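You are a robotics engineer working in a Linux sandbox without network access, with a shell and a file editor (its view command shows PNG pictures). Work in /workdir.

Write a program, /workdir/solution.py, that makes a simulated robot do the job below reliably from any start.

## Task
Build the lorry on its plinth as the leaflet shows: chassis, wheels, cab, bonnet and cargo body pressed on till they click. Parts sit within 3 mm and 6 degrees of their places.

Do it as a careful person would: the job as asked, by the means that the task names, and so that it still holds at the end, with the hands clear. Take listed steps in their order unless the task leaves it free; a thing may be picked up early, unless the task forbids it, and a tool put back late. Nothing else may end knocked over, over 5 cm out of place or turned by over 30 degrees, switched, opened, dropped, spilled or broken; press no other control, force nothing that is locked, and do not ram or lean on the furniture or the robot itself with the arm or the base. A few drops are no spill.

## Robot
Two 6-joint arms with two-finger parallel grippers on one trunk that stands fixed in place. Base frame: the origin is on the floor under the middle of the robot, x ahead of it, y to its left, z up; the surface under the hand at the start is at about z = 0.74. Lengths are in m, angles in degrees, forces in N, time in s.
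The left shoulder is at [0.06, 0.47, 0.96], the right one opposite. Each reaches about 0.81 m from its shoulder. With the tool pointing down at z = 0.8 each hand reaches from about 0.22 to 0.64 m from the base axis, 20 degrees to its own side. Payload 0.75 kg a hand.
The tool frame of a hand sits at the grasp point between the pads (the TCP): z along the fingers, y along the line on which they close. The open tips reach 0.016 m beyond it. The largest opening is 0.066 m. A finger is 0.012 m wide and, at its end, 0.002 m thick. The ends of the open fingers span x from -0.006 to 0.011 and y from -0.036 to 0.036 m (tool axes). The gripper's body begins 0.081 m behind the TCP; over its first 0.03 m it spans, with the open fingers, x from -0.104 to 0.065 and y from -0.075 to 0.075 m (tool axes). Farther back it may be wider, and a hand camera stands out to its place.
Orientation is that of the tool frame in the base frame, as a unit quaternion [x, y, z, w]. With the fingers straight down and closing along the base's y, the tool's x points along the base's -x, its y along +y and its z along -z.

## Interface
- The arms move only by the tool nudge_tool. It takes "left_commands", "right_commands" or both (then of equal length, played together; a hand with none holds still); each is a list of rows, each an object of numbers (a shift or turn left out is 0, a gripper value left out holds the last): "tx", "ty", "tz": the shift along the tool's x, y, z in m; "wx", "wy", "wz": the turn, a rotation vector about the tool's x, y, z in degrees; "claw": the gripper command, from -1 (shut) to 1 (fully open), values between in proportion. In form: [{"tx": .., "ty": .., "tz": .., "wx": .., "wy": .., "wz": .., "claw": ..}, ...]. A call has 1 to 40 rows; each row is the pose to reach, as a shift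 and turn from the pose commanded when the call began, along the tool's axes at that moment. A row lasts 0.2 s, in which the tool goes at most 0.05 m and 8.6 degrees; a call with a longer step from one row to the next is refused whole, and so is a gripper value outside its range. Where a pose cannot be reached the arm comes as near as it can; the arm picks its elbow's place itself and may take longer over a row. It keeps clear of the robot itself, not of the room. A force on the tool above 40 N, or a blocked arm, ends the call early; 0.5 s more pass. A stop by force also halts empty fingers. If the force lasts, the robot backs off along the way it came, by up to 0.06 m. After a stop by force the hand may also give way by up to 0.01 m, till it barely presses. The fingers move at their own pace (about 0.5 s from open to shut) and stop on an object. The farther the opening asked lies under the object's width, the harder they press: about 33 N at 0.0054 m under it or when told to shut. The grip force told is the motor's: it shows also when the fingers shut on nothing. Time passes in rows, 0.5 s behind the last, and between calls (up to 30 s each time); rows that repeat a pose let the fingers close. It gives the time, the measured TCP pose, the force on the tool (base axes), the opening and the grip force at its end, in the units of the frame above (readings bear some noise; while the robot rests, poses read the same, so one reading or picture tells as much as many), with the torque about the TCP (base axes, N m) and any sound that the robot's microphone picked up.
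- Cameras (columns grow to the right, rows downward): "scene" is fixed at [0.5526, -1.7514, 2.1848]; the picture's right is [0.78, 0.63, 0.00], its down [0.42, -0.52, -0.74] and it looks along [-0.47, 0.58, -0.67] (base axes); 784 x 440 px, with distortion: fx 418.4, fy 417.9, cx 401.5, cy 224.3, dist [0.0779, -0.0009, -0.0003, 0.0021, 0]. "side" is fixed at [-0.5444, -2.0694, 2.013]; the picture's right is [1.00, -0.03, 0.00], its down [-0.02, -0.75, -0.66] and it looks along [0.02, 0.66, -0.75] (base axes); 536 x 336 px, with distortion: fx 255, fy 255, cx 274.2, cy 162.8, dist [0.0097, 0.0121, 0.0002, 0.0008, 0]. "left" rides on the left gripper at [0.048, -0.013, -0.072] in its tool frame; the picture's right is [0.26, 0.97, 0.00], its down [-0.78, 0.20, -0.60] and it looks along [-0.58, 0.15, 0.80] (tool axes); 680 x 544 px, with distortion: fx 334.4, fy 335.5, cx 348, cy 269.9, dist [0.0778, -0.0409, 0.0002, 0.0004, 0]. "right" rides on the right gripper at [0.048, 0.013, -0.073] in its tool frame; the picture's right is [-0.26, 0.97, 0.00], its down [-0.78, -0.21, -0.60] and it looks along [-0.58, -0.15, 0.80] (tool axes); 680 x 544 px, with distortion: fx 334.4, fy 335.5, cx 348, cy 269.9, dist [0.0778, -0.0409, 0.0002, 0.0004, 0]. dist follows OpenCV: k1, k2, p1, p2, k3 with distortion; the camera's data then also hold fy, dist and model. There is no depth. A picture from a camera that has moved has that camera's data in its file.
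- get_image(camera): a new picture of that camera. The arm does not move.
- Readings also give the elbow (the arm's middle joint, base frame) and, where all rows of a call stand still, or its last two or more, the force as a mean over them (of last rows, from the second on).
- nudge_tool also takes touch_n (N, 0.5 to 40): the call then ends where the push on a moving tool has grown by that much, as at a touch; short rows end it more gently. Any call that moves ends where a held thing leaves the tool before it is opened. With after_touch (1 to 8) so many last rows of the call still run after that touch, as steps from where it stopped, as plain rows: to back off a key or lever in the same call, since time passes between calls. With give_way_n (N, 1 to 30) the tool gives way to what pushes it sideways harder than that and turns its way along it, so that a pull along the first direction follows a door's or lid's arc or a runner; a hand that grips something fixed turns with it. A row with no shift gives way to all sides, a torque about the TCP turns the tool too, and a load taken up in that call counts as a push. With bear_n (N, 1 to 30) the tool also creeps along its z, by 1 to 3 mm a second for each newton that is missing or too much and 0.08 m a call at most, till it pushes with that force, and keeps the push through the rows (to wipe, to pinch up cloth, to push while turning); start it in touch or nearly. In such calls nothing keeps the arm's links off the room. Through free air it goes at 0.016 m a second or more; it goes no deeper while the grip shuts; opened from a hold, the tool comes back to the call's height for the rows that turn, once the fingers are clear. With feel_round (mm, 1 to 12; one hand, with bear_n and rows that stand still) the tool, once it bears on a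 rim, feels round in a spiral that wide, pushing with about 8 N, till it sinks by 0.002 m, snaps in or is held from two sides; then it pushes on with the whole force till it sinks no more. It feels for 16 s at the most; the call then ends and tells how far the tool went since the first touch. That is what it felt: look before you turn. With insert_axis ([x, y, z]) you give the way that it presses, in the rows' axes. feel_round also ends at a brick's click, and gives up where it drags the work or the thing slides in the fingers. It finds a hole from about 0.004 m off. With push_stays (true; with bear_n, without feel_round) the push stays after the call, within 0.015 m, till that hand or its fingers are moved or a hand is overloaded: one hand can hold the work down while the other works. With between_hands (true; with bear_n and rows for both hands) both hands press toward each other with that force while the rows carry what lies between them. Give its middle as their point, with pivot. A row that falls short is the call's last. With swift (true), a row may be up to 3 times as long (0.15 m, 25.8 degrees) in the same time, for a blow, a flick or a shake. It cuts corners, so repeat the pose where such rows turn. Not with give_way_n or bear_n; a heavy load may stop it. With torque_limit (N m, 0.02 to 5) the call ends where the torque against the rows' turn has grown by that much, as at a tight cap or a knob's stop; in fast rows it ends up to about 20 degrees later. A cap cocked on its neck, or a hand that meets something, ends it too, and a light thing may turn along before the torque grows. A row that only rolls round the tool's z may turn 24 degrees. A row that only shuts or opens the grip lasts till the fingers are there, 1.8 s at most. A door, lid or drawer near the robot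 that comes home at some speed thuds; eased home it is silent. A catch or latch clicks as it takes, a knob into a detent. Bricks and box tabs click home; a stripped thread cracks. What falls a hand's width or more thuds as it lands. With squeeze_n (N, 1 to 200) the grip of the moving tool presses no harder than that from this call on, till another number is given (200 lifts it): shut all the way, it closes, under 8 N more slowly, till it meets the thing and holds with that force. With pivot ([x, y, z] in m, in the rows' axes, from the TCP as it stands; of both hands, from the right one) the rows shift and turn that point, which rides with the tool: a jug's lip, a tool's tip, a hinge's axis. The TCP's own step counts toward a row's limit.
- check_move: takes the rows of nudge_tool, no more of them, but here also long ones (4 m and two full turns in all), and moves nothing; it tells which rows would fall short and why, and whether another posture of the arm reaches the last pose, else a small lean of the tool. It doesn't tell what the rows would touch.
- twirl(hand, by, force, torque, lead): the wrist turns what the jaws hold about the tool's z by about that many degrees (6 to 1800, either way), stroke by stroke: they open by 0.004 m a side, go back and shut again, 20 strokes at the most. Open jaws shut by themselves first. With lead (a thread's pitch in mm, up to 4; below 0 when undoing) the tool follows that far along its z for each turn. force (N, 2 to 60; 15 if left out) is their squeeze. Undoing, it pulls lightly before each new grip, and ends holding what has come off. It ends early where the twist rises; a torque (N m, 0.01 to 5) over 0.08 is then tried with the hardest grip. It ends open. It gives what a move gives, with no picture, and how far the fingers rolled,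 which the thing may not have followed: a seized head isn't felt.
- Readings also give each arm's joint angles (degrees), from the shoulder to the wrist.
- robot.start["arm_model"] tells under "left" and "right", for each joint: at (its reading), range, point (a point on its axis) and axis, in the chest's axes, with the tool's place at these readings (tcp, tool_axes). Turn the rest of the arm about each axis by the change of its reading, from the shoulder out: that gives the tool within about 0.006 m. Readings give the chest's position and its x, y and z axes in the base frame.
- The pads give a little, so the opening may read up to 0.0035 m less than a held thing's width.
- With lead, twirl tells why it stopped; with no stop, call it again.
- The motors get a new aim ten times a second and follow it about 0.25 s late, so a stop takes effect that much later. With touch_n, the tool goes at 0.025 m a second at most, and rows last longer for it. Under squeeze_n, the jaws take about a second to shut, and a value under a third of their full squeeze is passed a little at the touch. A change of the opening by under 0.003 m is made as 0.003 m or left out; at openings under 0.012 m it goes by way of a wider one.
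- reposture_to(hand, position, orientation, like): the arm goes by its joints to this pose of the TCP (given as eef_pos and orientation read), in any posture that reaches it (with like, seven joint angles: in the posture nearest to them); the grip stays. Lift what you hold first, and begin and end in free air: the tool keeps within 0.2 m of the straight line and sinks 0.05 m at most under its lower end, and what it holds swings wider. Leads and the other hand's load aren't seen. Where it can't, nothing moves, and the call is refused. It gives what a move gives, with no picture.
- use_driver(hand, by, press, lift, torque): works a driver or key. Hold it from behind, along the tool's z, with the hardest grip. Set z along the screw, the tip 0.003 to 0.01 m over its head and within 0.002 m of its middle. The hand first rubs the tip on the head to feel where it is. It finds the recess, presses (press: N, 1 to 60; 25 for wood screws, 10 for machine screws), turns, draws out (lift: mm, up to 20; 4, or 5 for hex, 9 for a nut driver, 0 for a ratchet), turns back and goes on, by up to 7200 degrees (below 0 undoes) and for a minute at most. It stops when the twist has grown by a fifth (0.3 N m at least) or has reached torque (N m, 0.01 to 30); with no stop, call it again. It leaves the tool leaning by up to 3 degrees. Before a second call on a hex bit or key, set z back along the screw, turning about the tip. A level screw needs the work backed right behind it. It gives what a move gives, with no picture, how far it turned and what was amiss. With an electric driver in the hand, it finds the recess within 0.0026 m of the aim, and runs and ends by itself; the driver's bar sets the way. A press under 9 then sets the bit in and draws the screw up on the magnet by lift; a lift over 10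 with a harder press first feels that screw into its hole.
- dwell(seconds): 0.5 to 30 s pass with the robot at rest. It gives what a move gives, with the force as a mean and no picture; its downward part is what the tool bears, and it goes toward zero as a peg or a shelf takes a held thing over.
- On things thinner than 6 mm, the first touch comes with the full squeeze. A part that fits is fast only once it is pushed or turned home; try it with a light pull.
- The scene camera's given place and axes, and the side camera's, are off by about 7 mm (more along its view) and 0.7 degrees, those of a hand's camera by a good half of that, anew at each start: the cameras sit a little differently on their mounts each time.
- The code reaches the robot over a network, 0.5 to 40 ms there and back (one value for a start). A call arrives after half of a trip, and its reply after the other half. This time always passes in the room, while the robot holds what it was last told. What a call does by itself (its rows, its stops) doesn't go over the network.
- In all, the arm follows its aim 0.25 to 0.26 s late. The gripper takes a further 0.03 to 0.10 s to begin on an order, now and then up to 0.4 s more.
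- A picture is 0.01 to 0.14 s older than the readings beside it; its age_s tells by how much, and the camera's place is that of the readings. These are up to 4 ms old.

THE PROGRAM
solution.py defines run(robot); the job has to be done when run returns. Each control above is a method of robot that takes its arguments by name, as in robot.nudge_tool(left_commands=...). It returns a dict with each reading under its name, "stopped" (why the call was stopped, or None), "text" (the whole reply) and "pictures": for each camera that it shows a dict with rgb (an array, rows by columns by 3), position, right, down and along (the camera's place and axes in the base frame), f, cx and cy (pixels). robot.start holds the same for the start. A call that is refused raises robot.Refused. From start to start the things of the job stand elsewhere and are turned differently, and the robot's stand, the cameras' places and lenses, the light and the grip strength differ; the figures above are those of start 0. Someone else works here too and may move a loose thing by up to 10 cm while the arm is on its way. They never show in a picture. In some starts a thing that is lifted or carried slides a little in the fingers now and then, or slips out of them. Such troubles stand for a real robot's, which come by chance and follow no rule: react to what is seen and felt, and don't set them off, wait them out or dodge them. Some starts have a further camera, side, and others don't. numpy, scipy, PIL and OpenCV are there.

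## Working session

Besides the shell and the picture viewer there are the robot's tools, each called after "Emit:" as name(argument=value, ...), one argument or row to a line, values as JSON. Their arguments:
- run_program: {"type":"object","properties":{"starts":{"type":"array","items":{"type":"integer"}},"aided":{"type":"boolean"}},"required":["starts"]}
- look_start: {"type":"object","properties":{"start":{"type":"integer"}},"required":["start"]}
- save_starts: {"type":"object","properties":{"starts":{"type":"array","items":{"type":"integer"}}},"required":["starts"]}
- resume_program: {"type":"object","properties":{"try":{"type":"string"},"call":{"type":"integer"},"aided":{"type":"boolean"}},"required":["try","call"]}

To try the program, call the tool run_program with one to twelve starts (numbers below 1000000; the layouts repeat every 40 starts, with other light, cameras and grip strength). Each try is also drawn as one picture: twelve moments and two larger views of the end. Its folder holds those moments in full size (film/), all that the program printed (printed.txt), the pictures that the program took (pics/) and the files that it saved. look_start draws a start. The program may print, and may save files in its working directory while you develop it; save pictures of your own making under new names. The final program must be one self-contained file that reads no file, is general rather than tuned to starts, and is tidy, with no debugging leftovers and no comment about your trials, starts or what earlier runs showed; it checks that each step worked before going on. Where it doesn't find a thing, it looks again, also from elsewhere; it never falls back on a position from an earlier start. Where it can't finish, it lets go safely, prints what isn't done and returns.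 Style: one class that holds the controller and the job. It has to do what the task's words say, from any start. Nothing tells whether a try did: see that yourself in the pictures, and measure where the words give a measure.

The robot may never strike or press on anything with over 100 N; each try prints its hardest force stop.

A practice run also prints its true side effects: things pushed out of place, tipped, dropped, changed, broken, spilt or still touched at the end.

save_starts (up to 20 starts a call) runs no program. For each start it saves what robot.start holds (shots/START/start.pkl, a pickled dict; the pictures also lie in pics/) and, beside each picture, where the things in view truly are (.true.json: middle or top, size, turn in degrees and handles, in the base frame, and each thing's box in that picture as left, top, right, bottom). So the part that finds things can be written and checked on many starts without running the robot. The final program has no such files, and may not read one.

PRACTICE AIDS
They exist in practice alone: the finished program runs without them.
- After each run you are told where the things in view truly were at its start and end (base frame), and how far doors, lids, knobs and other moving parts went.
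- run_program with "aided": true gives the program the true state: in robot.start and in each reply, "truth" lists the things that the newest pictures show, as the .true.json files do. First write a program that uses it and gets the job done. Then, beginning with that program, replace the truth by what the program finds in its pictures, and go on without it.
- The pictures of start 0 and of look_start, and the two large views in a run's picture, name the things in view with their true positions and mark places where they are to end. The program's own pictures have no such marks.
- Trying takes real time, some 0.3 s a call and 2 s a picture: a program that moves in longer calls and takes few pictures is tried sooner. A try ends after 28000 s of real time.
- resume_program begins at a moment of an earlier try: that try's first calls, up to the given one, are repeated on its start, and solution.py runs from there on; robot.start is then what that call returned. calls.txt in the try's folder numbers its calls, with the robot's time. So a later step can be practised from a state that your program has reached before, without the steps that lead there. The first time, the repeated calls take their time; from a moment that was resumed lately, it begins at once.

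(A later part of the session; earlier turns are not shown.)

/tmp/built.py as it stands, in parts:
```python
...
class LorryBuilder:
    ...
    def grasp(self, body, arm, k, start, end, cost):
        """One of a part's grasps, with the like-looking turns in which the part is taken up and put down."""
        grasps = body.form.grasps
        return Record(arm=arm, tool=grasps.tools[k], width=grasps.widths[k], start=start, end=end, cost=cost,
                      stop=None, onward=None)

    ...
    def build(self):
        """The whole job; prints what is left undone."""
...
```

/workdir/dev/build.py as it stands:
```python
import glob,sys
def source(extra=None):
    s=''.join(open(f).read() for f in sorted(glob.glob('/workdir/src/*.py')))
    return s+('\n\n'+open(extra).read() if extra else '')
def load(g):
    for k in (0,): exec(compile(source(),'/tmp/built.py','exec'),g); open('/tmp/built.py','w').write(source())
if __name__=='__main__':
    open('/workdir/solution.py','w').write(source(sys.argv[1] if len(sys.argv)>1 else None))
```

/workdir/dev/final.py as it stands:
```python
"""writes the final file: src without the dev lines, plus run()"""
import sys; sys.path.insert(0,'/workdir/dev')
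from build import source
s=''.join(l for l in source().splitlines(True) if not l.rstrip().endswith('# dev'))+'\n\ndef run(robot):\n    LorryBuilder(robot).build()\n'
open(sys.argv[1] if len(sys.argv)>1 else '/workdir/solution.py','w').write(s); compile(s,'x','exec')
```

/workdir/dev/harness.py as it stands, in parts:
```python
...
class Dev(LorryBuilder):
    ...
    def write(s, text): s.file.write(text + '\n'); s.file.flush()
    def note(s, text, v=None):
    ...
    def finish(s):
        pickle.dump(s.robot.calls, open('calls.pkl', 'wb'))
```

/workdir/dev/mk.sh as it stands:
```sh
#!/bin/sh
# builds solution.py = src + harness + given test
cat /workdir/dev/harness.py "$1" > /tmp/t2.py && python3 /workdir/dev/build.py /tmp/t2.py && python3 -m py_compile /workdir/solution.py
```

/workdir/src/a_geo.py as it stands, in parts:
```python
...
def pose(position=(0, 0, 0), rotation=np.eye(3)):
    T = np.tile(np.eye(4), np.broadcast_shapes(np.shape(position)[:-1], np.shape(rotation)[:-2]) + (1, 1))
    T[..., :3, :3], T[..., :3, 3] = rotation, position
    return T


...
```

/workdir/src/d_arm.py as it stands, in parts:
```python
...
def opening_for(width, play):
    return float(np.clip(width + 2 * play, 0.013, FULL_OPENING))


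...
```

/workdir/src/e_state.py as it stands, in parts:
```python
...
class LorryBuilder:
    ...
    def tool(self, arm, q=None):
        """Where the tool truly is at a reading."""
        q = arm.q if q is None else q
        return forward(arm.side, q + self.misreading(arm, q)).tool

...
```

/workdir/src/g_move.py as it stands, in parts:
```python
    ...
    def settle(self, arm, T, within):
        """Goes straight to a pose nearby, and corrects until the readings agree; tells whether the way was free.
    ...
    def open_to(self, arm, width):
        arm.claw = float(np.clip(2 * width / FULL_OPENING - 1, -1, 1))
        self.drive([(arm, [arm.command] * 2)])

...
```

```bash
cd /workdir && cat > /tmp/t_sub.py <<'EOF'
LIMIT = 8
class Dev2(Dev):
    def skips(s, index): return index not in (0,1,2,3,4,7)
    def take(s, body, grasp, lift):
        k = s.parts.index(body)
        s.fake = k in (1, 3, 7) and not getattr(s, 'hit%d' % k, 0); setattr(s, 'hit%d' % k, 1); s.raised = 0
        try: super().take(body, grasp, lift)
        finally: s.fake = False
    def seize(s, body, grasp):
        super().seize(body, grasp)
        if s.fake and body.kind == 'wheel':
            arm = grasp.arm
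            s.open_to(arm, opening_for(grasp.width, 0.004)); s.raised = 0.012
            s.settle(arm, pose(Z * s.raised) @ s.tool(arm), 0.001)
            s.open_to(arm, 0); s.note('faked slide, width %.1f of %.1f' % (arm.width * 1e3, arm.grip * 1e3))
    def has_slipped(s, arm):
        return getattr(s, 'fake', False) or Dev.has_slipped(arm)
    def put_back(s, arm, start, way):
        s.note('put back'); T = start @ arm.held.T; body = arm.held
        super().put_back(arm, pose(-Z * s.raised) @ start, way)
def run(robot):
    b = Dev2(robot); b.fake = False
    try:
        b.build()
    except Exception:
        b.write(traceback.format_exc()); print(traceback.format_exc()[-300:])
    b.finish()
EOF
sh dev/mk.sh /tmp/t_sub.py && grep -n "def open_to" -A25 src/*.py && grep -n "def creep" -A50 src/*.py
```

```text
src/g_move.py:91:    def open_to(self, arm, width):
src/g_move.py-92-        arm.claw = float(np.clip(2 * width / FULL_OPENING - 1, -1, 1))
src/g_move.py-93-        self.drive([(arm, [arm.command] * 2)])
src/g_move.py-94-
src/g_move.py-95-    def park(self, arm):
src/g_move.py-96-        """Takes an arm out of the way; there, an absolute move makes its commanded pose known again."""
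src/g_move.py-97-        if arm.command is not None and np.abs(arm.q - PARK).max() > 4:
src/g_move.py-98-            self.travel(arm, PARK)
src/g_move.py-99-        if arm.adrift:
src/g_move.py-100-            arm.command, arm.adrift = forward(arm.side, PARK).tool, False
src/g_move.py-101-            self.read(self.robot.reposture_to(
src/g_move.py-102-                hand=arm.name, position=arm.command[:3, 3].tolist(), like=np.insert(PARK, 2, 0).tolist(),
src/g_move.py-103-                orientation=Rotation.from_matrix(arm.command[:3, :3]).as_quat().tolist()))
src/g_move.py-104-
src/g_move.py-105-    def exert(self, arm, T, force, point):
src/g_move.py-106-        """Pushes with a point of the tool, so that the tool keeps the pose T for all that its joints give."""
src/g_move.py-107-        q = self.joints(arm, T)[None]
src/g_move.py-108-        bend = give(arm.side, q, force, point)
src/g_move.py-109-        command = forward(arm.side, q + bend + self.lead(arm, q, np.clip(bend / 0.2, -1, 1))).tool[0]
src/g_move.py-110-        self.drive([(arm, [arm.command @ step(gap(arm.command, command) / 2), command, command])])
src/g_move.py-111-
src/g_move.py-112-    def push(self, arm, way, point, forces):
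src/g_move.py-113-        """Pushes along a way, harder and harder, till it clicks or gives way; level pushes slant down, never up."""
src/g_move.py-114-        start, extra, sounds = self.tool(arm), np.zeros(3), self.snaps + self.pops
src/g_move.py-115-        slanted = way - Z * 0.25 * (1 + way[2])
src/g_move.py-116-        for force in forces:
src/g_move.py:153:    def creep(self, arm, T, point, way, entry):
src/g_move.py-154-        """Edges a point of the tool along a way to where it is at T; where it catches, from entry on, it circles."""
src/g_move.py-155-        heading = np.linalg.solve(point_rates(arm.side, arm.q, point), np.r_[way, 0, 0, 0])
src/g_move.py-156-        self.lean(arm, self.band(arm)[1] * np.clip(heading * 0.03, -0.8, 0.8))
src/g_move.py-157-        across, bias, offset, mark, stuck, free = np.linalg.svd(way[None])[2][1:], 0.0, 0.0, np.inf, 0, 0.0
src/g_move.py-158-        slack, sounds = (arm.command - arm.reading)[:3, 3], self.snaps + self.pops
src/g_move.py-159-        for _ in range(160):
src/g_move.py-160-            error, q = apply(T, point) - apply(self.tool(arm), point), arm.q
src/g_move.py-161-            left, lead, stuck = error @ way, (arm.command - arm.reading)[:3, 3] @ way, stuck + 1
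src/g_move.py-162-            aside, clear, inside = error - way * left, left > entry + 0.002, left < entry - 0.003
src/g_move.py-163-            if left < mark - 0.0007:
src/g_move.py-164-                offset = -aside if stuck > 9 and not clear else offset
src/g_move.py-165-                free = lead if left > entry or mark > 1 else min(lead, free + 0.001)
src/g_move.py-166-                mark, stuck = left, 0
src/g_move.py-167-            angle = np.sqrt(5.5 * max(stuck - 7, 0)) * (not clear)
src/g_move.py-168-            self.trace(left, aside, (lead - free) * 1000, -arm.force @ way, stuck)  # dev
src/g_move.py-169-            arrived = left < (0.0015 if stuck > 3 else -0.001)
src/g_move.py-170-            blocked = angle > 15 or stuck > 15 and (clear or not entry)
src/g_move.py-171-            if arrived or blocked or self.snaps + self.pops > sounds:
src/g_move.py-172-                break
src/g_move.py-173-            aside = aside + offset + np.array([np.cos(angle), np.sin(angle)]) @ across * angle * 0.00013
src/g_move.py-174-            ahead = 0.0014 if inside else 0.001 * np.clip(1.5 - np.linalg.norm(aside) / 0.001, 0.4, 1)
src/g_move.py-175-            shift, changes = self.steer(arm, point, aside * (0.25 if inside else 0.5) + way * ahead, bias)
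src/g_move.py-176-            strain = across @ ((arm.command - arm.reading)[:3, 3] + shift - slack) @ across
src/g_move.py-177-            shift -= strain * (1 - LEADS[2] / max(np.linalg.norm(strain), LEADS[2]))
src/g_move.py-178-            shift -= way * max(lead + shift @ way - free - LEADS[not (clear or inside)] - 0.0001 * stuck, 0)
src/g_move.py-179-            self.drive([(arm, [pose(shift) @ arm.command])])
src/g_move.py-180-            bias = np.clip(bias + 0.3 * (changes - arm.q + q), -0.4, 0.4)
src/g_move.py-181-        self.drive([(arm, [pose(way * min(free - lead, 0)) @ arm.command])])
src/g_move.py-182-
src/g_move.py-183-    # ------------------------------------------------------------ keeping clear
src/g_move.py-184-
src/g_move.py-185-    def limbs(self, arm, q=None):
src/g_move.py-186-        """An arm's fingers, hand and forearm as obstacles."""
src/g_move.py-187-        q = arm.q if q is None else q
src/g_move.py-188-        chain = forward(arm.side, q + self.misreading(arm, q))
src/g_move.py-189-        along = Rotation.align_vectors([chain.points[3] - chain.points[2]], [Z])[0].as_matrix()
src/g_move.py-190-        return self.fingers(chain.tool, arm.width) + [
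src/g_move.py-191-            (self.forms['hand'], chain.tool), (self.forms['forearm'], pose(chain.points[2], along))]
src/g_move.py-192-
src/g_move.py-193-    def obstacles(self, but=()):
src/g_move.py-194-        return self.furniture + [self.platform] + self.items(but)
src/g_move.py-195-
src/g_move.py-196-    def hand_balls(self, width):
src/g_move.py-197-        """The hand as balls in the tool's axes; they grow with the distance from the fingertips."""
src/g_move.py-198-        finger = self.finger_skin + Y * width / 2
src/g_move.py-199-        points = np.vstack([finger, finger * [1, -1, 1], self.hand_skin])
src/g_move.py-200-        return points, np.interp(-points[:, 2], [0.0, 0.04, 0.1], [0, 0.002, 0.006])
src/g_move.py-201-
src/g_move.py-202-    def room(self, arm, q, width, items, limit=0.008, load=None):
src/g_move.py-203-        """The least gap between the items and an arm, with the body that it holds, at each of many readings."""
```

Emit:
run_program(
  starts=[77,63],
  aided=true,
)

```text
start 77: the program ran to its end; ended at 142 s after 54 calls; force stops 0; side effects: lorry chassis is still touched; picture: runs/039_start77/film.png
truly, at the start (base frame, m): slate plinth middle [0.47, 0.102, 0.768], turned -94.0 degrees; lorry engine middle [0.328, 0.358, 0.765], turned 174.0 degrees; lorry radiator middle [0.322, 0.571, 0.746], turned -163.0 degrees; lorry seat middle [0.53, 0.493, 0.77], turned -25.0 degrees; lorry seat middle [0.508, 0.445, 0.77], turned -90.0 degrees; steering column middle [0.521, 0.359, 0.767], turned 180.0 degrees; lorry windscreen middle [0.6, -0.203, 0.767], turned -90.0 degrees; cab roof middle [0.578, -0.081, 0.756], turned -90.0 degrees; lorry fuel tank middle [0.582, 0.493, 0.763], turned -90.0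 degrees; oil drum middle [0.473, -0.083, 0.769], turned 2.0 degrees; oil drum middle [0.518, -0.234, 0.769], turned 3.0 degrees; tailgate middle [0.558, -0.203, 0.761], turned -90.0 degrees; lorry chassis middle [0.458, 0.267, 0.764], turned -90.0 degrees; lorry cab middle [0.578, 0.385, 0.787], turned -90.0 degrees; lorry bonnet middle [0.427, 0.401, 0.773], turned -90.0 degrees; cargo body middle [0.372, -0.083, 0.772], turned -90.0 degrees
truly, at the end (base frame, m): slate plinth middle [0.47, 0.102, 0.768], turned -94.0 degrees; lorry engine middle [0.328, 0.358, 0.765], turned 174.0 degrees; lorry seat middle [0.53, 0.493, 0.77], turned -25.0 degrees; lorry seat middle [0.508, 0.445, 0.77], turned -90.0 degrees; steering column middle [0.521, 0.359, 0.767], turned 180.0 degrees; lorry windscreen middle [0.6, -0.203, 0.767], turned -90.0 degrees; cab roof middle [0.578, -0.081, 0.756], turned -90.0 degrees; lorry fuel tank middle [0.582, 0.493, 0.763], turned -90.0 degrees; oil drum middle [0.473, -0.083, 0.769], turned 2.0 degrees; oil drum middle [0.518, -0.234, 0.769], turned 3.0 degrees; tailgate middle [0.558, -0.203, 0.761], turned -90.0 degrees; lorry chassis middle [0.456, 0.267, 0.789], turned -90.0 degrees; lorry cab middle [0.578, 0.385, 0.787], turned -90.0 degrees; lorry bonnet middle [0.427, 0.401, 0.773], turned -90.0 degrees; cargo body middle [0.372, -0.083, 0.772], turned -90.0 degrees; lorry wheel middle [0.342, 0.503, 0.774], turned 149.0 degrees
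.py", line 1536, in travel
    route = self.route(arm, q)
  File "solution.py", line 1519, in route
    route = [arm.q, ends[0]] + [self.raised(arm, end, top) for end in ends if height] + [ends[1], q]
                                ~~~~~~~~~~~^^^^^^^^^^^^^^^
TypeError: 'int' object is not callable

start 63: the program ran to its end; ended at 139 s after 55 calls; force stops 0; side effects: lorry chassis is still touched; picture: runs/039_start63/film.png
truly, at the start (base frame, m): slate plinth middle [0.458, 0.057, 0.768], turned -86.0 degrees; lorry engine middle [0.34, 0.303, 0.765], turned -79.0 degrees; lorry radiator middle [0.312, 0.372, 0.77], turned -123.0 degrees; lorry seat middle [0.508, 0.457, 0.77], turned -90.0 degrees; lorry seat middle [0.541, 0.409, 0.77], turned -80.0 degrees; steering column middle [0.501, 0.342, 0.767], turned -147.0 degrees; lorry windscreen middle [0.586, -0.264, 0.767], turned -91.0 degrees; cab roof middle [0.566, -0.123, 0.756], turned -88.0 degrees; lorry fuel tank middle [0.618, 0.445, 0.763], turned -122.0 degrees; oil drum middle [0.504, -0.118, 0.769], turned -74.0 degrees; oil drum middle [0.566, -0.352, 0.769], turned 113.0 degrees; tailgate middle [0.544, -0.263, 0.761], turned -91.0 degrees; lorry chassis middle [0.458, 0.217, 0.764], turned -90.0 degrees; lorry cab middle [0.578, 0.335, 0.787], turned -90.0 degrees; lorry bonnet middle [0.427, 0.351, 0.773], turned -90.0 degrees; cargo body middle [0.361, -0.139, 0.772], turned -91.0 degrees
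truly, at the end (base frame, m): slate plinth middle [0.458, 0.057, 0.768], turned -86.0 degrees; lorry engine middle [0.34, 0.303, 0.765], turned -79.0 degrees; lorry radiator middle [0.312, 0.372, 0.77], turned -123.0 degrees; lorry seat middle [0.508, 0.457, 0.77], turned -90.0 degrees; lorry seat middle [0.541, 0.409, 0.77], turned -80.0 degrees; steering column middle [0.501, 0.342, 0.767], turned -147.0 degrees; lorry windscreen middle [0.586, -0.264, 0.767], turned -91.0 degrees; cab roof middle [0.566, -0.123, 0.756], turned -88.0 degrees; lorry fuel tank middle [0.618, 0.445, 0.763], turned -122.0 degrees; oil drum middle [0.504, -0.118, 0.769], turned -74.0 degrees; oil drum middle [0.566, -0.352, 0.769], turned 113.0 degrees; tailgate middle [0.544, -0.263, 0.761], turned -91.0 degrees; lorry chassis middle [0.457, 0.218, 0.79], turned -90.0 degrees; lorry cab middle [0.578, 0.335, 0.787], turned -90.0 degrees; lorry bonnet middle [0.427, 0.351, 0.773], turned -90.0 degrees; cargo body middle [0.361, -0.139, 0.772], turned -91.0 degrees
.py", line 1536, in travel
    route = self.route(arm, q)
  File "solution.py", line 1519, in route
    route = [arm.q, ends[0]] + [self.raised(arm, end, top) for end in ends if height] + [ends[1], q]
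                                ~~~~~~~~~~~^^^^^^^^^^^^^^^
TypeError: 'int' object is not callable
```

```bash
cd /workdir && sed -i 's/s\.raised/s.faked_rise/g' /tmp/t_sub.py && sh dev/mk.sh /tmp/t_sub.py && grep -c "self\.fake\b" solution.py
```

```text
0
```

Emit:
run_program(
  starts=[77,63],
  aided=true,
)

```text
start 77: the program ran to its end; ended at 1361 s after 865 calls; force stops 0; side effects: none; picture: runs/040_start77/film.png
truly, at the start (base frame, m): slate plinth middle [0.47, 0.102, 0.768], turned -94.0 degrees; lorry engine middle [0.328, 0.358, 0.765], turned 174.0 degrees; lorry radiator middle [0.322, 0.571, 0.746], turned -163.0 degrees; lorry seat middle [0.53, 0.493, 0.77], turned -25.0 degrees; lorry seat middle [0.508, 0.445, 0.77], turned -90.0 degrees; steering column middle [0.521, 0.359, 0.767], turned 180.0 degrees; lorry windscreen middle [0.6, -0.203, 0.767], turned -90.0 degrees; cab roof middle [0.578, -0.081, 0.756], turned -90.0 degrees; lorry fuel tank middle [0.582, 0.493, 0.763], turned -90.0 degrees; oil drum middle [0.473, -0.083, 0.769], turned 2.0 degrees; oil drum middle [0.518, -0.234, 0.769], turned 3.0 degrees; tailgate middle [0.558, -0.203, 0.761], turned -90.0 degrees; lorry chassis middle [0.458, 0.267, 0.764], turned -90.0 degrees; lorry cab middle [0.578, 0.385, 0.787], turned -90.0 degrees; lorry bonnet middle [0.427, 0.401, 0.773], turned -90.0 degrees; cargo body middle [0.372, -0.083, 0.772], turned -90.0 degrees
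truly, at the end (base frame, m): slate plinth middle [0.473, 0.102, 0.768], turned -94.0 degrees; lorry engine middle [0.328, 0.358, 0.765], turned 174.0 degrees; lorry radiator middle [0.322, 0.571, 0.746], turned -163.0 degrees; lorry seat middle [0.53, 0.493, 0.77], turned -25.0 degrees; lorry seat middle [0.508, 0.445, 0.77], turned -90.0 degrees; steering column middle [0.521, 0.359, 0.767], turned 180.0 degrees; lorry windscreen middle [0.6, -0.203, 0.767], turned -90.0 degrees; cab roof middle [0.578, -0.081, 0.756], turned -90.0 degrees; lorry fuel tank middle [0.582, 0.493, 0.763], turned -90.0 degrees; oil drum middle [0.473, -0.083, 0.769], turned 2.0 degrees; oil drum middle [0.518, -0.234, 0.769], turned 2.0 degrees; tailgate middle [0.558, -0.203, 0.761], turned -90.0 degrees; lorry chassis middle [0.471, 0.102, 0.79], turned -94.0 degrees; lorry cab middle [0.442, 0.104, 0.838], turned -94.0 degrees; lorry bonnet middle [0.427, 0.401, 0.773], turned -90.0 degrees; cargo body middle [0.372, -0.083, 0.772], turned -90.0 degrees
Setback: the wheel has slipped in the fingers
Setback: the wheel has slipped in the fingers
Setback: the cab has slipped in the fingers
Not done: step 6 (radiator), step 7 (engine), step 9 (bonnet), step 10 (steering), step 11 (seat), step 12 (seat), step 13 (windscreen), step 14 (roof), step 15 (tank), step 16 (cargo), step 17 (drum), step 18 (drum), step 19 (wheel), step 20 (tailgate)

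start 63: the program ran to its end; ended at 1324 s after 850 calls; force stops 0; side effects: none; picture: runs/040_start63/film.png
truly, at the start (base frame, m): slate plinth middle [0.458, 0.057, 0.768], turned -86.0 degrees; lorry engine middle [0.34, 0.303, 0.765], turned -79.0 degrees; lorry radiator middle [0.312, 0.372, 0.77], turned -123.0 degrees; lorry seat middle [0.508, 0.457, 0.77], turned -90.0 degrees; lorry seat middle [0.541, 0.409, 0.77], turned -80.0 degrees; steering column middle [0.501, 0.342, 0.767], turned -147.0 degrees; lorry windscreen middle [0.586, -0.264, 0.767], turned -91.0 degrees; cab roof middle [0.566, -0.123, 0.756], turned -88.0 degrees; lorry fuel tank middle [0.618, 0.445, 0.763], turned -122.0 degrees; oil drum middle [0.504, -0.118, 0.769], turned -74.0 degrees; oil drum middle [0.566, -0.352, 0.769], turned 113.0 degrees; tailgate middle [0.544, -0.263, 0.761], turned -91.0 degrees; lorry chassis middle [0.458, 0.217, 0.764], turned -90.0 degrees; lorry cab middle [0.578, 0.335, 0.787], turned -90.0 degrees; lorry bonnet middle [0.427, 0.351, 0.773], turned -90.0 degrees; cargo body middle [0.361, -0.139, 0.772], turned -91.0 degrees
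truly, at the end (base frame, m): slate plinth middle [0.456, 0.082, 0.768], turned -87.0 degrees; lorry engine middle [0.341, 0.304, 0.765], turned -78.0 degrees; lorry radiator middle [0.313, 0.372, 0.77], turned -123.0 degrees; lorry seat middle [0.541, 0.411, 0.77], turned -80.0 degrees; lorry windscreen middle [0.586, -0.264, 0.767], turned -91.0 degrees; cab roof middle [0.566, -0.123, 0.756], turned -88.0 degrees; lorry fuel tank middle [0.618, 0.447, 0.763], turned -122.0 degrees; oil drum middle [0.504, -0.119, 0.769], turned -74.0 degrees; oil drum middle [0.566, -0.352, 0.769], turned 113.0 degrees; tailgate middle [0.544, -0.263, 0.761], turned -91.0 degrees; lorry chassis middle [0.454, 0.082, 0.79], turned -86.0 degrees; lorry cab middle [0.425, 0.08, 0.838], turned -86.0 degrees; lorry bonnet middle [0.428, 0.352, 0.773], turned -89.0 degrees; cargo body middle [0.361, -0.139, 0.772], turned -91.0 degrees; lorry wheel middle [0.354, 0.117, 0.781], turned 4.0 degrees; lorry wheel middle [0.539, 0.129, 0.781], turned -176.0 degrees
Setback: the wheel has slipped in the fingers
Setback: the wheel has slipped in the fingers
Setback: the cab has slipped in the fingers
Not done: step 6 (radiator), step 7 (engine), step 9 (bonnet), step 10 (steering), step 11 (seat), step 12 (seat), step 13 (windscreen), step 14 (roof), step 15 (tank), step 16 (cargo), step 17 (drum), step 18 (drum), step 19 (wheel), step 20 (tailgate)
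```

```bash
cd /workdir; for s in 77 63; do echo == $s; grep -E -A6 "faked|put back" runs/040_start$s/log.txt | grep -v judge | cut -c1-220 | head -70; done
```

```text
== 77
  244 1 wheel: faked slide, width 45.8 of 51.8 
  #154 nudge_ l n5 [  6.9  -2.  -30.4] F[-0.8 -0.4 -2.3] w0.0 g26 stopped in row 3 (left hand): the held thing left the tool; the commanded pose is now the measured one
  245 1 wheel: put back 
  245 1 wheel: SETBACK RuntimeError('the wheel has slipped in the fingers') 
    at attempt><lambda>>fit>take>take>fail
  #158 nudge_ l n10 [  3.3  -1.8 -44.9] F[-0.1  1.1  0.2] w0.0 g26 
  #159 nudge_ l n18 [  65.9   27.  -148.9] F[ 0.3 -0.3 -0.9] w0.0 g25 
  #160 repost l n0  F[-0.9  1.   0.3] w0.0 g26 
  #161 nudge_ l n2 [0. 0. 0.] F[ 0.4 -0.5  1.4] w66.0 g0 
--
  655 3 wheel: faked slide, width 49.5 of 51.8 
  #413 nudge_ r n5 [ 14.   -9.4 -24.8] F[ 0.4 -0.8 -1.7] w49.5 g33 
  657 3 wheel: put back 
  creep e0 n55 (left/aside/press) 40.4/0.9/0 39.0/0.7/-1 36.1/0.5/1 32.2/0.2/0 28.1/0.3/0 27.1/1.6/-1 26.3/0.4/0 24.7/0.8/0 22.7/0.1/1 20.2/0.6/1 17.3/0.3/0 13.5/0.9/0 11.8/0.3/2 10.8/1.7/-1 10.8/1.7/-1 10.8/1.5/0 10.9/1
  #471 nudge_ r n2 [0. 0. 0.] F[ 1.5 -0.6  0.3] w55.4 g0 
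  #472 nudge_ r n6 [  3.    3.8 -49.1] F[ 1.9 -0.7 -0.7] w55.2 g0 
  702 3 wheel: SETBACK RuntimeError('the wheel has slipped in the fingers') 
    at attempt><lambda>>fit>take>take>fail
  #475 nudge_ r n10 [ -0.1  -0.1 -44.9] F[ 0.  -0.4 -1. ] w55.2 g0 
--
 1105 7 cab: put back 
  creep e0 n30 (left/aside/press) 20.1/2.0/0 18.4/1.0/0 17.4/0.6/1 16.8/0.7/4 15.6/0.5/-1 11.8/0.7/0 10.1/0.4/-0 9.3/1.2/0 7.8/0.4/2 6.1/0.3/1 3.3/0.3/0 2.4/0.6/0 0.9/0.1/0 0.6/0.3/1 0.3/1.3/1
  #743 nudge_ l n2 [0. 0. 0.] F[ 2.2 -0.1  0.5] w66.0 g0 
  #744 nudge_ l n6 [ -3.8   2.3 -51. ] F[ 3.1 -1.2  1. ] w66.0 g0 
 1132 7 cab: SETBACK RuntimeError('the cab has slipped in the fingers') 
    at attempt><lambda>>fit>take>take>fail
  #747 nudge_ l n10 [ -3.4   0.1 -44. ] F[ 0.6  0.  -0.7] w66.0 g0 
== 63
  233 1 wheel: faked slide, width 44.2 of 51.8 
  #148 nudge_ l n5 [ -3.6  -1.9 -32.4] F[-0.4 -0.7 -2.2] w0.0 g23 stopped in row 3 (left hand): the held thing left the tool; the commanded pose is now the measured one
  234 1 wheel: put back 
  234 1 wheel: SETBACK RuntimeError('the wheel has slipped in the fingers') 
    at attempt><lambda>>fit>take>take>fail
  #152 nudge_ l n10 [  0.7  -3.1 -44.9] F[-0.7  0.9 -0.5] w0.0 g23 
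  #153 nudge_ l n17 [  -5.7  -42.1 -151. ] F[-0.9  0.8 -0.4] w0.0 g23 
  #154 repost l n0  F[-0.2 -0.1  1.4] w0.0 g23 
  #155 nudge_ l n2 [0. 0. 0.] F[-1.   0.3 -0.1] w66.0 g0 
--
  584 3 wheel: faked slide, width 49.5 of 51.8 
  #363 nudge_ r n5 [ 14.2  -9.2 -25.3] F[ 0.8 -0.4 -0.6] w49.5 g33 
  586 3 wheel: put back 
  creep e0 n61 (left/aside/press) 40.7/0.4/0 38.2/0.2/0 34.4/1.1/-0 32.3/0.2/1 28.6/0.4/1 25.0/0.5/0 22.9/1.3/-2 20.3/0.5/0 15.7/0.3/0 12.5/0.6/1 11.2/0.6/2 10.7/1.3/0 10.6/1.4/1 10.5/1.4/1 10.5/1.4/2 10.4/1.4/3
  #427 nudge_ r n2 [0. 0. 0.] F[-0.3  0.   0.2] w55.4 g0 
  #428 nudge_ r n6 [  7.    4.9 -53. ] F[ 1.5 -0.2 -1.5] w55.4 g0 
  635 3 wheel: SETBACK RuntimeError('the wheel has slipped in the fingers') 
    at attempt><lambda>>fit>take>take>fail
  #431 nudge_ r n10 [  0.1  -0.5 -45.6] F[ 1.7 -1.4 -1.7] w55.4 g0 
--
 1064 7 cab: put back 
  creep e0 n31 (left/aside/press) 21.5/1.6/0 20.3/0.9/0 20.0/0.3/2 17.5/0.2/0 17.0/0.0/1 14.4/0.8/0 13.4/0.3/0 12.5/0.6/0 10.3/0.7/0 9.1/0.2/0 6.8/0.6/0 4.4/1.0/0 3.7/0.2/0 1.3/0.6/0 0.9/1.0/-1 1.1/1.0/-1
  #718 nudge_ l n2 [0. 0. 0.] F[3.2 0.  0.3] w66.0 g0 
  #719 nudge_ l n6 [  1.1  -1.2 -49.7] F[ 1.4 -1.  -0.6] w66.0 g0 
 1091 7 cab: SETBACK RuntimeError('the cab has slipped in the fingers') 
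    at attempt><lambda>>fit>take>take>fail
  #722 nudge_ l n10 [  1.4  -2.8 -45. ] F[3.7 0.  0. ] w66.0 g0 
```

```bash
cd /workdir && python3 dev/final.py && awk 'length>120' solution.py | wc -l && wc -l solution.py && tail -5 solution.py && cp solution.py dev/bak/final_041.py && cp -r src dev/bak/src_041 && grep -n "# dev\|self\.note\|self\.trace\|self\.tag" solution.py
```

```text
0
2520 solution.py
        print('Not done: ' + ', '.join(self.undone) if self.undone else 'The lorry is built.')


def run(robot):
    LorryBuilder(robot).build()
```

Emit:
run_program(
  starts=[80,81,82,83,84,85,86,87],
)

```text
start 80: the program ran to its end; ended at 2622 s after 1998 calls; force stops 0; side effects: none; picture: runs/041_start80/film.png
truly, at the start (base frame, m): slate plinth middle [0.505, 0.102, 0.768], turned -92.0 degrees; lorry engine middle [0.388, 0.367, 0.765], turned -90.0 degrees; lorry radiator middle [0.382, 0.437, 0.77], turned -90.0 degrees; lorry seat middle [0.558, 0.507, 0.77], turned -90.0 degrees; lorry seat middle [0.558, 0.445, 0.77], turned -90.0 degrees; steering column middle [0.471, 0.552, 0.759], turned -15.0 degrees; lorry windscreen middle [0.635, -0.176, 0.767], turned -85.0 degrees; cab roof middle [0.602, -0.057, 0.756], turned -85.0 degrees; lorry fuel tank middle [0.632, 0.493, 0.763], turned -90.0 degrees; oil drum middle [0.504, -0.059, 0.769], turned -134.0 degrees; oil drum middle [0.339, -0.225, 0.769], turned -103.0 degrees; tailgate middle [0.593, -0.18, 0.761], turned -85.0 degrees; lorry chassis middle [0.508, 0.267, 0.764], turned -90.0 degrees; lorry cab middle [0.628, 0.385, 0.787], turned -90.0 degrees; lorry bonnet middle [0.477, 0.401, 0.773], turned -90.0 degrees; cargo body middle [0.397, -0.078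, 0.772], turned -85.0 degrees
truly, at the end (base frame, m): slate plinth middle [0.503, 0.107, 0.768], turned -92.0 degrees; lorry engine middle [0.407, 0.11, 0.815], turned -92.0 degrees; lorry radiator middle [0.371, 0.111, 0.82], turned -92.0 degrees; lorry seat middle [0.484, 0.128, 0.829], turned -92.0 degrees; lorry seat middle [0.483, 0.087, 0.829], turned -91.0 degrees; lorry windscreen middle [0.446, 0.109, 0.851], turned -92.0 degrees; cab roof middle [0.472, 0.108, 0.878], turned -92.0 degrees; lorry fuel tank middle [0.514, 0.107, 0.813], turned -92.0 degrees; oil drum middle [0.553, 0.127, 0.835], turned 152.0 degrees; oil drum middle [0.552, 0.083, 0.835], turned -171.0 degrees; tailgate middle [0.642, 0.103, 0.827], turned -92.0 degrees; lorry chassis middle [0.501, 0.107, 0.79], turned -92.0 degrees; lorry cab middle [0.472, 0.108, 0.838], turned -92.0 degrees; lorry bonnet middle [0.406, 0.11, 0.817], turned -92.0 degrees; cargo body middle [0.588, 0.104, 0.822], turned -92.0 degrees; lorry wheel middle [0.404, 0.151, 0.781], turned -2.0 degrees
Setback: the tank is not where it was
The lorry is built.

start 81: the program ran to its end; ended at 2445 s after 1908 calls; force stops 0; side effects: none; picture: runs/041_start81/film.png
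truly, at the start (base frame, m): slate plinth middle [0.463, 0.061, 0.768], turned -91.0 degrees; lorry engine middle [0.338, 0.317, 0.765], turned -90.0 degrees; lorry radiator middle [0.353, 0.383, 0.77], turned -137.0 degrees; lorry seat middle [0.51, 0.492, 0.77], turned 170.0 degrees; lorry seat middle [0.503, 0.368, 0.77], turned 77.0 degrees; steering column middle [0.52, 0.417, 0.767], turned 155.0 degrees; lorry windscreen middle [0.573, -0.262, 0.767], turned -91.0 degrees; cab roof middle [0.553, -0.14, 0.756], turned -91.0 degrees; lorry fuel tank middle [0.593, 0.442, 0.763], turned -168.0 degrees; oil drum middle [0.465, -0.118, 0.769], turned -91.0 degrees; oil drum middle [0.482, -0.3, 0.769], turned 74.0 degrees; tailgate middle [0.531, -0.261, 0.761], turned -91.0 degrees; lorry chassis middle [0.458, 0.217, 0.764], turned -90.0 degrees; lorry cab middle [0.578, 0.335, 0.787], turned -90.0 degrees; lorry bonnet middle [0.427, 0.351, 0.773], turned -90.0 degrees; cargo body middle [0.347, -0.139, 0.772], turned -91.0 degrees
truly, at the end (base frame, m): slate plinth middle [0.463, 0.075, 0.768], turned -91.0 degrees; lorry engine middle [0.367, 0.076, 0.815], turned -91.0 degrees; lorry radiator middle [0.331, 0.076, 0.82], turned 89.0 degrees; lorry seat middle [0.444, 0.054, 0.829], turned -90.0 degrees; lorry seat middle [0.444, 0.096, 0.829], turned -90.0 degrees; lorry windscreen middle [0.406, 0.075, 0.851], turned -90.0 degrees; cab roof middle [0.432, 0.075, 0.878], turned -90.0 degrees; lorry fuel tank middle [0.474, 0.075, 0.813], turned -91.0 degrees; oil drum middle [0.513, 0.052, 0.835], turned -83.0 degrees; oil drum middle [0.513, 0.096, 0.835], turned 72.0 degrees; tailgate middle [0.602, 0.074, 0.827], turned -91.0 degrees; lorry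 chassis middle [0.461, 0.075, 0.79], turned -91.0 degrees; lorry cab middle [0.432, 0.075, 0.838], turned -90.0 degrees; lorry bonnet middle [0.366, 0.076, 0.817], turned -91.0 degrees; cargo body middle [0.548, 0.074, 0.822], turned -91.0 degrees; lorry wheel middle [0.363, 0.117, 0.781], turned 178.0 degrees
The lorry is built.

start 82: the program ran to its end; ended at 2847 s after 2251 calls; force stops 0; side effects: none; picture: runs/041_start82/film.png
truly, at the start (base frame, m): slate plinth middle [0.404, 0.054, 0.768], turned -92.0 degrees; lorry engine middle [0.288, 0.317, 0.765], turned -90.0 degrees; lorry radiator middle [0.372, 0.517, 0.746], turned 175.0 degrees; lorry seat middle [0.458, 0.457, 0.77], turned -90.0 degrees; lorry seat middle [0.458, 0.395, 0.77], turned -90.0 degrees; steering column middle [0.458, 0.323, 0.767], turned -90.0 degrees; lorry windscreen middle [0.544, -0.243, 0.767], turned -86.0 degrees; cab roof middle [0.514, -0.122, 0.756], turned -86.0 degrees; lorry fuel tank middle [0.532, 0.443, 0.763], turned -90.0 degrees; oil drum middle [0.407, -0.075, 0.769], turned -87.0 degrees; oil drum middle [0.281, -0.28, 0.769], turned -18.0 degrees; tailgate middle [0.502, -0.245, 0.761], turned -86.0 degrees; lorry chassis middle [0.408, 0.217, 0.764], turned -90.0 degrees; lorry cab middle [0.528, 0.335, 0.787], turned -90.0 degrees; lorry bonnet middle [0.377, 0.351, 0.773], turned -90.0 degrees; cargo body middle [0.298, -0.13, 0.772], turned -5.0 degrees
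truly, at the end (base frame, m): slate plinth middle [0.398, 0.071, 0.768], turned -92.0 degrees; lorry radiator middle [0.266, 0.075, 0.82], turned -91.0 degrees; lorry seat middle [0.379, 0.093, 0.829], turned -91.0 degrees; lorry windscreen middle [0.341, 0.073, 0.851], turned -91.0 degrees; cab roof middle [0.367, 0.072, 0.878], turned -91.0 degrees; lorry fuel tank middle [0.409, 0.071, 0.813], turned 88.0 degrees; oil drum middle [0.448, 0.092, 0.835], turned 157.0 degrees; oil drum middle [0.447, 0.048, 0.835], turned -159.0 degrees; tailgate middle [0.537, 0.068, 0.827], turned -92.0 degrees; lorry chassis middle [0.396, 0.071, 0.79], turned -92.0 degrees; lorry cab middle [0.367, 0.072, 0.838], turned -91.0 degrees; lorry bonnet middle [0.301, 0.074, 0.817], turned -91.0 degrees; cargo body middle [0.483, 0.069, 0.822], turned -92.0 degrees; lorry wheel middle [0.299, 0.115, 0.781], turned 0.0 degrees; lorry wheel middle [0.484, 0.11, 0.781], turned 178.0 degrees; lorry wheel middle [0.297, 0.033, 0.781], turned 178.0 degrees
Setback: the seat is not where it was
Setback: the seat has caught on something
Setback: the fingers cannot get at the seat
The lorry is built.

start 83: the program ran to its end; ended at 2380 s after 1815 calls; force stops 0; side effects: none; picture: runs/041_start83/film.png
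truly, at the start (base frame, m): slate plinth middle [0.362, 0.045, 0.768], turned -89.0 degrees; lorry engine middle [0.433, 0.502, 0.763], turned -167.0 degrees; lorry radiator middle [0.265, 0.483, 0.77], turned -7.0 degrees; lorry seat middle [0.443, 0.436, 0.77], turned 100.0 degrees; lorry seat middle [0.392, 0.429, 0.77], turned 152.0 degrees; steering column middle [0.391, 0.288, 0.767], turned 71.0 degrees; lorry windscreen middle [0.5, -0.253, 0.767], turned -90.0 degrees; cab roof middle [0.478, -0.131, 0.756], turned -90.0 degrees; lorry fuel tank middle [0.482, 0.443, 0.763], turned -90.0 degrees; oil drum middle [0.402, -0.144, 0.769], turned 48.0 degrees; oil drum middle [0.42, -0.303, 0.769], turned -130.0 degrees; tailgate middle [0.458, -0.253, 0.761], turned -90.0 degrees; lorry chassis middle [0.365, 0.188, 0.764], turned 91.0 degrees; lorry cab middle [0.478, 0.335, 0.787], turned -90.0 degrees; lorry bonnet middle [0.327, 0.351, 0.773], turned -90.0 degrees; cargo body middle [0.272, -0.108, 0.772], turned -91.0 degrees
truly, at the end (base frame, m): slate plinth middle [0.39, 0.057, 0.768], turned -88.0 degrees; lorry radiator middle [0.258, 0.054, 0.82], turned -89.0 degrees; lorry seat middle [0.371, 0.036, 0.829], turned -87.0 degrees; lorry windscreen middle [0.333, 0.056, 0.851], turned -89.0 degrees; cab roof middle [0.359, 0.056, 0.878], turned -88.0 degrees; lorry fuel tank middle [0.401, 0.057, 0.813], turned -88.0 degrees; oil drum middle [0.439, 0.08, 0.835], turned -9.0 degrees; oil drum middle [0.44, 0.036, 0.835], turned -14.0 degrees; tailgate middle [0.529, 0.061, 0.827], turned -89.0 degrees; lorry chassis middle [0.388, 0.057, 0.79], turned -88.0 degrees; lorry cab middle [0.359, 0.057, 0.838], turned -89.0 degrees; lorry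 bonnet middle [0.293, 0.055, 0.817], turned -89.0 degrees; cargo body middle [0.475, 0.06, 0.822], turned -88.0 degrees; lorry wheel middle [0.474, 0.101, 0.781], turned -178.0 degrees; lorry wheel middle [0.291, 0.014, 0.781], turned -179.0 degrees; lorry wheel middle [0.476, 0.019, 0.781], turned 2.0 degrees
The lorry is built.

start 84: the program ran to its end; ended at 2410 s after 1718 calls; force stops 0; side effects: none; picture: runs/041_start84/film.png
truly, at the start (base frame, m): slate plinth middle [0.458, 0.047, 0.768], turned -98.0 degrees; lorry engine middle [0.513, 0.461, 0.765], turned -3.0 degrees; lorry radiator middle [0.346, 0.367, 0.77], turned 134.0 degrees; lorry seat middle [0.502, 0.3, 0.77], turned -36.0 degrees; lorry seat middle [0.357, 0.29, 0.77], turned -175.0 degrees; steering column middle [0.427, 0.499, 0.759], turned 154.0 degrees; lorry windscreen middle [0.6, -0.253, 0.767], turned -90.0 degrees; cab roof middle [0.578, -0.131, 0.756], turned -90.0 degrees; lorry fuel tank middle [0.582, 0.443, 0.763], turned -90.0 degrees; oil drum middle [0.513, -0.088, 0.769], turned -134.0 degrees; oil drum middle [0.476, -0.273, 0.769], turned -74.0 degrees; tailgate middle [0.558, -0.253, 0.761], turned -90.0 degrees; lorry chassis middle [0.458, 0.217, 0.764], turned -90.0 degrees; lorry cab middle [0.578, 0.335, 0.787], turned -90.0 degrees; lorry bonnet middle [0.427, 0.351, 0.773], turned -90.0 degrees; cargo body middle [0.372, -0.133, 0.772], turned -90.0 degrees
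truly, at the end (base frame, m): slate plinth middle [0.454, 0.046, 0.768], turned -91.0 degrees; lorry radiator middle [0.322, 0.048, 0.82], turned 90.0 degrees; lorry seat middle [0.435, 0.067, 0.829], turned -90.0 degrees; steering column middle [0.41, 0.026, 0.827], turned -54.0 degrees; lorry windscreen middle [0.397, 0.047, 0.851], turned -90.0 degrees; cab roof middle [0.422, 0.047, 0.878], turned -90.0 degrees; lorry fuel tank middle [0.464, 0.046, 0.813], turned 90.0 degrees; oil drum middle [0.503, 0.024, 0.835], turned -148.0 degrees; oil drum middle [0.504, 0.068, 0.835], turned -73.0 degrees; tailgate middle [0.593, 0.045, 0.827], turned -90.0 degrees; lorry chassis middle [0.452, 0.046, 0.79], turned -90.0 degrees; lorry cab middle [0.423, 0.047, 0.838], turned -90.0 degrees; lorry bonnet middle [0.357, 0.047, 0.817], turned -90.0 degrees; cargo body middle [0.539, 0.046, 0.822], turned -90.0 degrees; lorry wheel middle [0.354, 0.088, 0.781], turned 0.0 degrees; lorry wheel middle [0.539, 0.087, 0.781], turned 180.0 degrees
The lorry is built.

start 85: the program ran to its end; ended at 2211 s after 1743 calls; force stops 0; side effects: none; picture: runs/041_start85/film.png
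truly, at the start (base frame, m): slate plinth middle [0.4, 0.106, 0.768], turned -94.0 degrees; lorry engine middle [0.267, 0.415, 0.765], turned 78.0 degrees; lorry radiator middle [0.383, 0.549, 0.762], turned 7.0 degrees; lorry seat middle [0.477, 0.524, 0.77], turned -55.0 degrees; lorry seat middle [0.459, 0.432, 0.77], turned -45.0 degrees; steering column middle [0.458, 0.373, 0.767], turned -90.0 degrees; lorry windscreen middle [0.549, -0.204, 0.767], turned -88.0 degrees; cab roof middle [0.522, -0.083, 0.756], turned -88.0 degrees; lorry fuel tank middle [0.532, 0.493, 0.763], turned -90.0 degrees; oil drum middle [0.452, -0.076, 0.769], turned -115.0 degrees; oil drum middle [0.266, -0.22, 0.769], turned 68.0 degrees; tailgate middle [0.507, -0.206, 0.761], turned -88.0 degrees; lorry chassis middle [0.408, 0.267, 0.764], turned -90.0 degrees; lorry cab middle [0.528, 0.385, 0.787], turned -90.0 degrees; lorry bonnet middle [0.377, 0.401, 0.773], turned -90.0 degrees; cargo body middle [0.284, -0.067, 0.772], turned -2.0 degrees
truly, at the end (base frame, m): slate plinth middle [0.4, 0.104, 0.768], turned -93.0 degrees; lorry engine middle [0.304, 0.108, 0.815], turned -93.0 degrees; lorry radiator middle [0.268, 0.11, 0.82], turned -93.0 degrees; lorry seat middle [0.38, 0.084, 0.829], turned -92.0 degrees; lorry seat middle [0.382, 0.126, 0.829], turned -95.0 degrees; lorry windscreen middle [0.344, 0.107, 0.851], turned -93.0 degrees; cab roof middle [0.369, 0.106, 0.878], turned -93.0 degrees; oil drum middle [0.452, 0.123, 0.835], turned -162.0 degrees; oil drum middle [0.449, 0.08, 0.835], turned -5.0 degrees; tailgate middle [0.54, 0.097, 0.827], turned -93.0 degrees; lorry chassis middle [0.398, 0.104, 0.79], turned -93.0 degrees; lorry cab middle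 [0.369, 0.105, 0.838], turned -93.0 degrees; lorry bonnet middle [0.303, 0.108, 0.817], turned -93.0 degrees; cargo body middle [0.485, 0.1, 0.822], turned -93.0 degrees; lorry wheel middle [0.302, 0.15, 0.781], turned -3.0 degrees; lorry wheel middle [0.487, 0.141, 0.781], turned 177.0 degrees
The lorry is built.

start 86: the program ran to its end; ended at 2795 s after 2074 calls; force stops 0; side effects: none; picture: runs/041_start86/film.png
truly, at the start (base frame, m): slate plinth middle [0.464, 0.064, 0.768], turned -91.0 degrees; lorry engine middle [0.338, 0.317, 0.765], turned -90.0 degrees; lorry radiator middle [0.332, 0.387, 0.77], turned -90.0 degrees; lorry seat middle [0.541, 0.482, 0.77], turned -51.0 degrees; lorry seat middle [0.508, 0.375, 0.77], turned -27.0 degrees; steering column middle [0.5, 0.305, 0.767], turned 128.0 degrees; lorry windscreen middle [0.585, -0.252, 0.767], turned -91.0 degrees; cab roof middle [0.566, -0.091, 0.756], turned 148.0 degrees; lorry fuel tank middle [0.615, 0.444, 0.763], turned -65.0 degrees; oil drum middle [0.514, -0.039, 0.754], turned 178.0 degrees; oil drum middle [0.481, -0.245, 0.769], turned 92.0 degrees; lorry chassis middle [0.458, 0.217, 0.764], turned -90.0 degrees; lorry cab middle [0.578, 0.335, 0.787], turned -90.0 degrees; lorry bonnet middle [0.427, 0.351, 0.773], turned -90.0 degrees; cargo body middle [0.337, -0.123, 0.772], turned -136.0 degrees; lorry wheel middle [0.342, 0.453, 0.774], turned 149.0 degrees
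truly, at the end (base frame, m): slate plinth middle [0.461, 0.068, 0.768], turned -90.0 degrees; lorry radiator middle [0.329, 0.067, 0.82], turned -90.0 degrees; lorry windscreen middle [0.404, 0.068, 0.851], turned -90.0 degrees; cab roof middle [0.43, 0.068, 0.878], turned -90.0 degrees; tailgate middle [0.6, 0.069, 0.827], turned -90.0 degrees; lorry chassis middle [0.459, 0.068, 0.79], turned -90.0 degrees; lorry cab middle [0.43, 0.068, 0.838], turned -89.0 degrees; lorry bonnet middle [0.364, 0.068, 0.817], turned -90.0 degrees; cargo body middle [0.546, 0.069, 0.822], turned -90.0 degrees; lorry wheel middle [0.361, 0.109, 0.781], turned -180.0 degrees; lorry wheel middle [0.546, 0.11, 0.781], turned -180.0 degrees; lorry wheel middle [0.566, 0.069, 0.823], turned 174.0 degrees; chassis parts board middle [0.46, 0.325, 0.753], turned -90.0 degrees; body parts board middle [0.446, -0.227, 0.753], turned -91.0 degrees; hut roof middle [0.568, -0.695, 0.772], turned -90.0 degrees
Setback: stopped in row 5 (right hand): the held thing left the tool; the commanded pose is now the measured one
The lorry is built.

start 87: the program ran to its end; ended at 2286 s after 1796 calls; force stops 0; side effects: none; picture: runs/041_start87/film.png
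truly, at the start (base frame, m): slate plinth middle [0.415, 0.087, 0.768], turned -90.0 degrees; lorry engine middle [0.273, 0.362, 0.765], turned -15.0 degrees; lorry radiator middle [0.326, 0.531, 0.77], turned 1.0 degrees; lorry seat middle [0.493, 0.522, 0.77], turned 11.0 degrees; lorry seat middle [0.458, 0.445, 0.77], turned -90.0 degrees; steering column middle [0.458, 0.373, 0.767], turned -90.0 degrees; lorry windscreen middle [0.55, -0.203, 0.767], turned -90.0 degrees; cab roof middle [0.528, -0.081, 0.756], turned -90.0 degrees; lorry fuel tank middle [0.532, 0.493, 0.763], turned -90.0 degrees; oil drum middle [0.441, -0.023, 0.769], turned -73.0 degrees; oil drum middle [0.523, -0.33, 0.769], turned 170.0 degrees; tailgate middle [0.508, -0.203, 0.761], turned -90.0 degrees; lorry chassis middle [0.408, 0.267, 0.764], turned -90.0 degrees; lorry cab middle [0.528, 0.385, 0.787], turned -90.0 degrees; lorry bonnet middle [0.377, 0.401, 0.773], turned -90.0 degrees; cargo body middle [0.322, -0.083, 0.772], turned -90.0 degrees
truly, at the end (base frame, m): slate plinth middle [0.415, 0.087, 0.768], turned -91.0 degrees; lorry engine middle [0.319, 0.088, 0.815], turned -91.0 degrees; lorry radiator middle [0.283, 0.089, 0.82], turned -91.0 degrees; lorry seat middle [0.396, 0.108, 0.829], turned -91.0 degrees; lorry windscreen middle [0.358, 0.088, 0.851], turned -91.0 degrees; cab roof middle [0.383, 0.087, 0.878], turned -91.0 degrees; lorry fuel tank middle [0.425, 0.087, 0.813], turned 89.0 degrees; oil drum middle [0.465, 0.108, 0.835], turned -73.0 degrees; oil drum middle [0.464, 0.065, 0.835], turned -34.0 degrees; tailgate middle [0.554, 0.085, 0.827], turned -91.0 degrees; lorry chassis middle [0.413, 0.087, 0.79], turned -91.0 degrees;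 lorry cab middle [0.384, 0.088, 0.838], turned -91.0 degrees; lorry bonnet middle [0.318, 0.089, 0.817], turned -91.0 degrees; cargo body middle [0.5, 0.086, 0.822], turned -91.0 degrees; lorry wheel middle [0.315, 0.13, 0.781], turned -1.0 degrees; lorry wheel middle [0.5, 0.127, 0.781], turned 179.0 degrees
The lorry is built.
```

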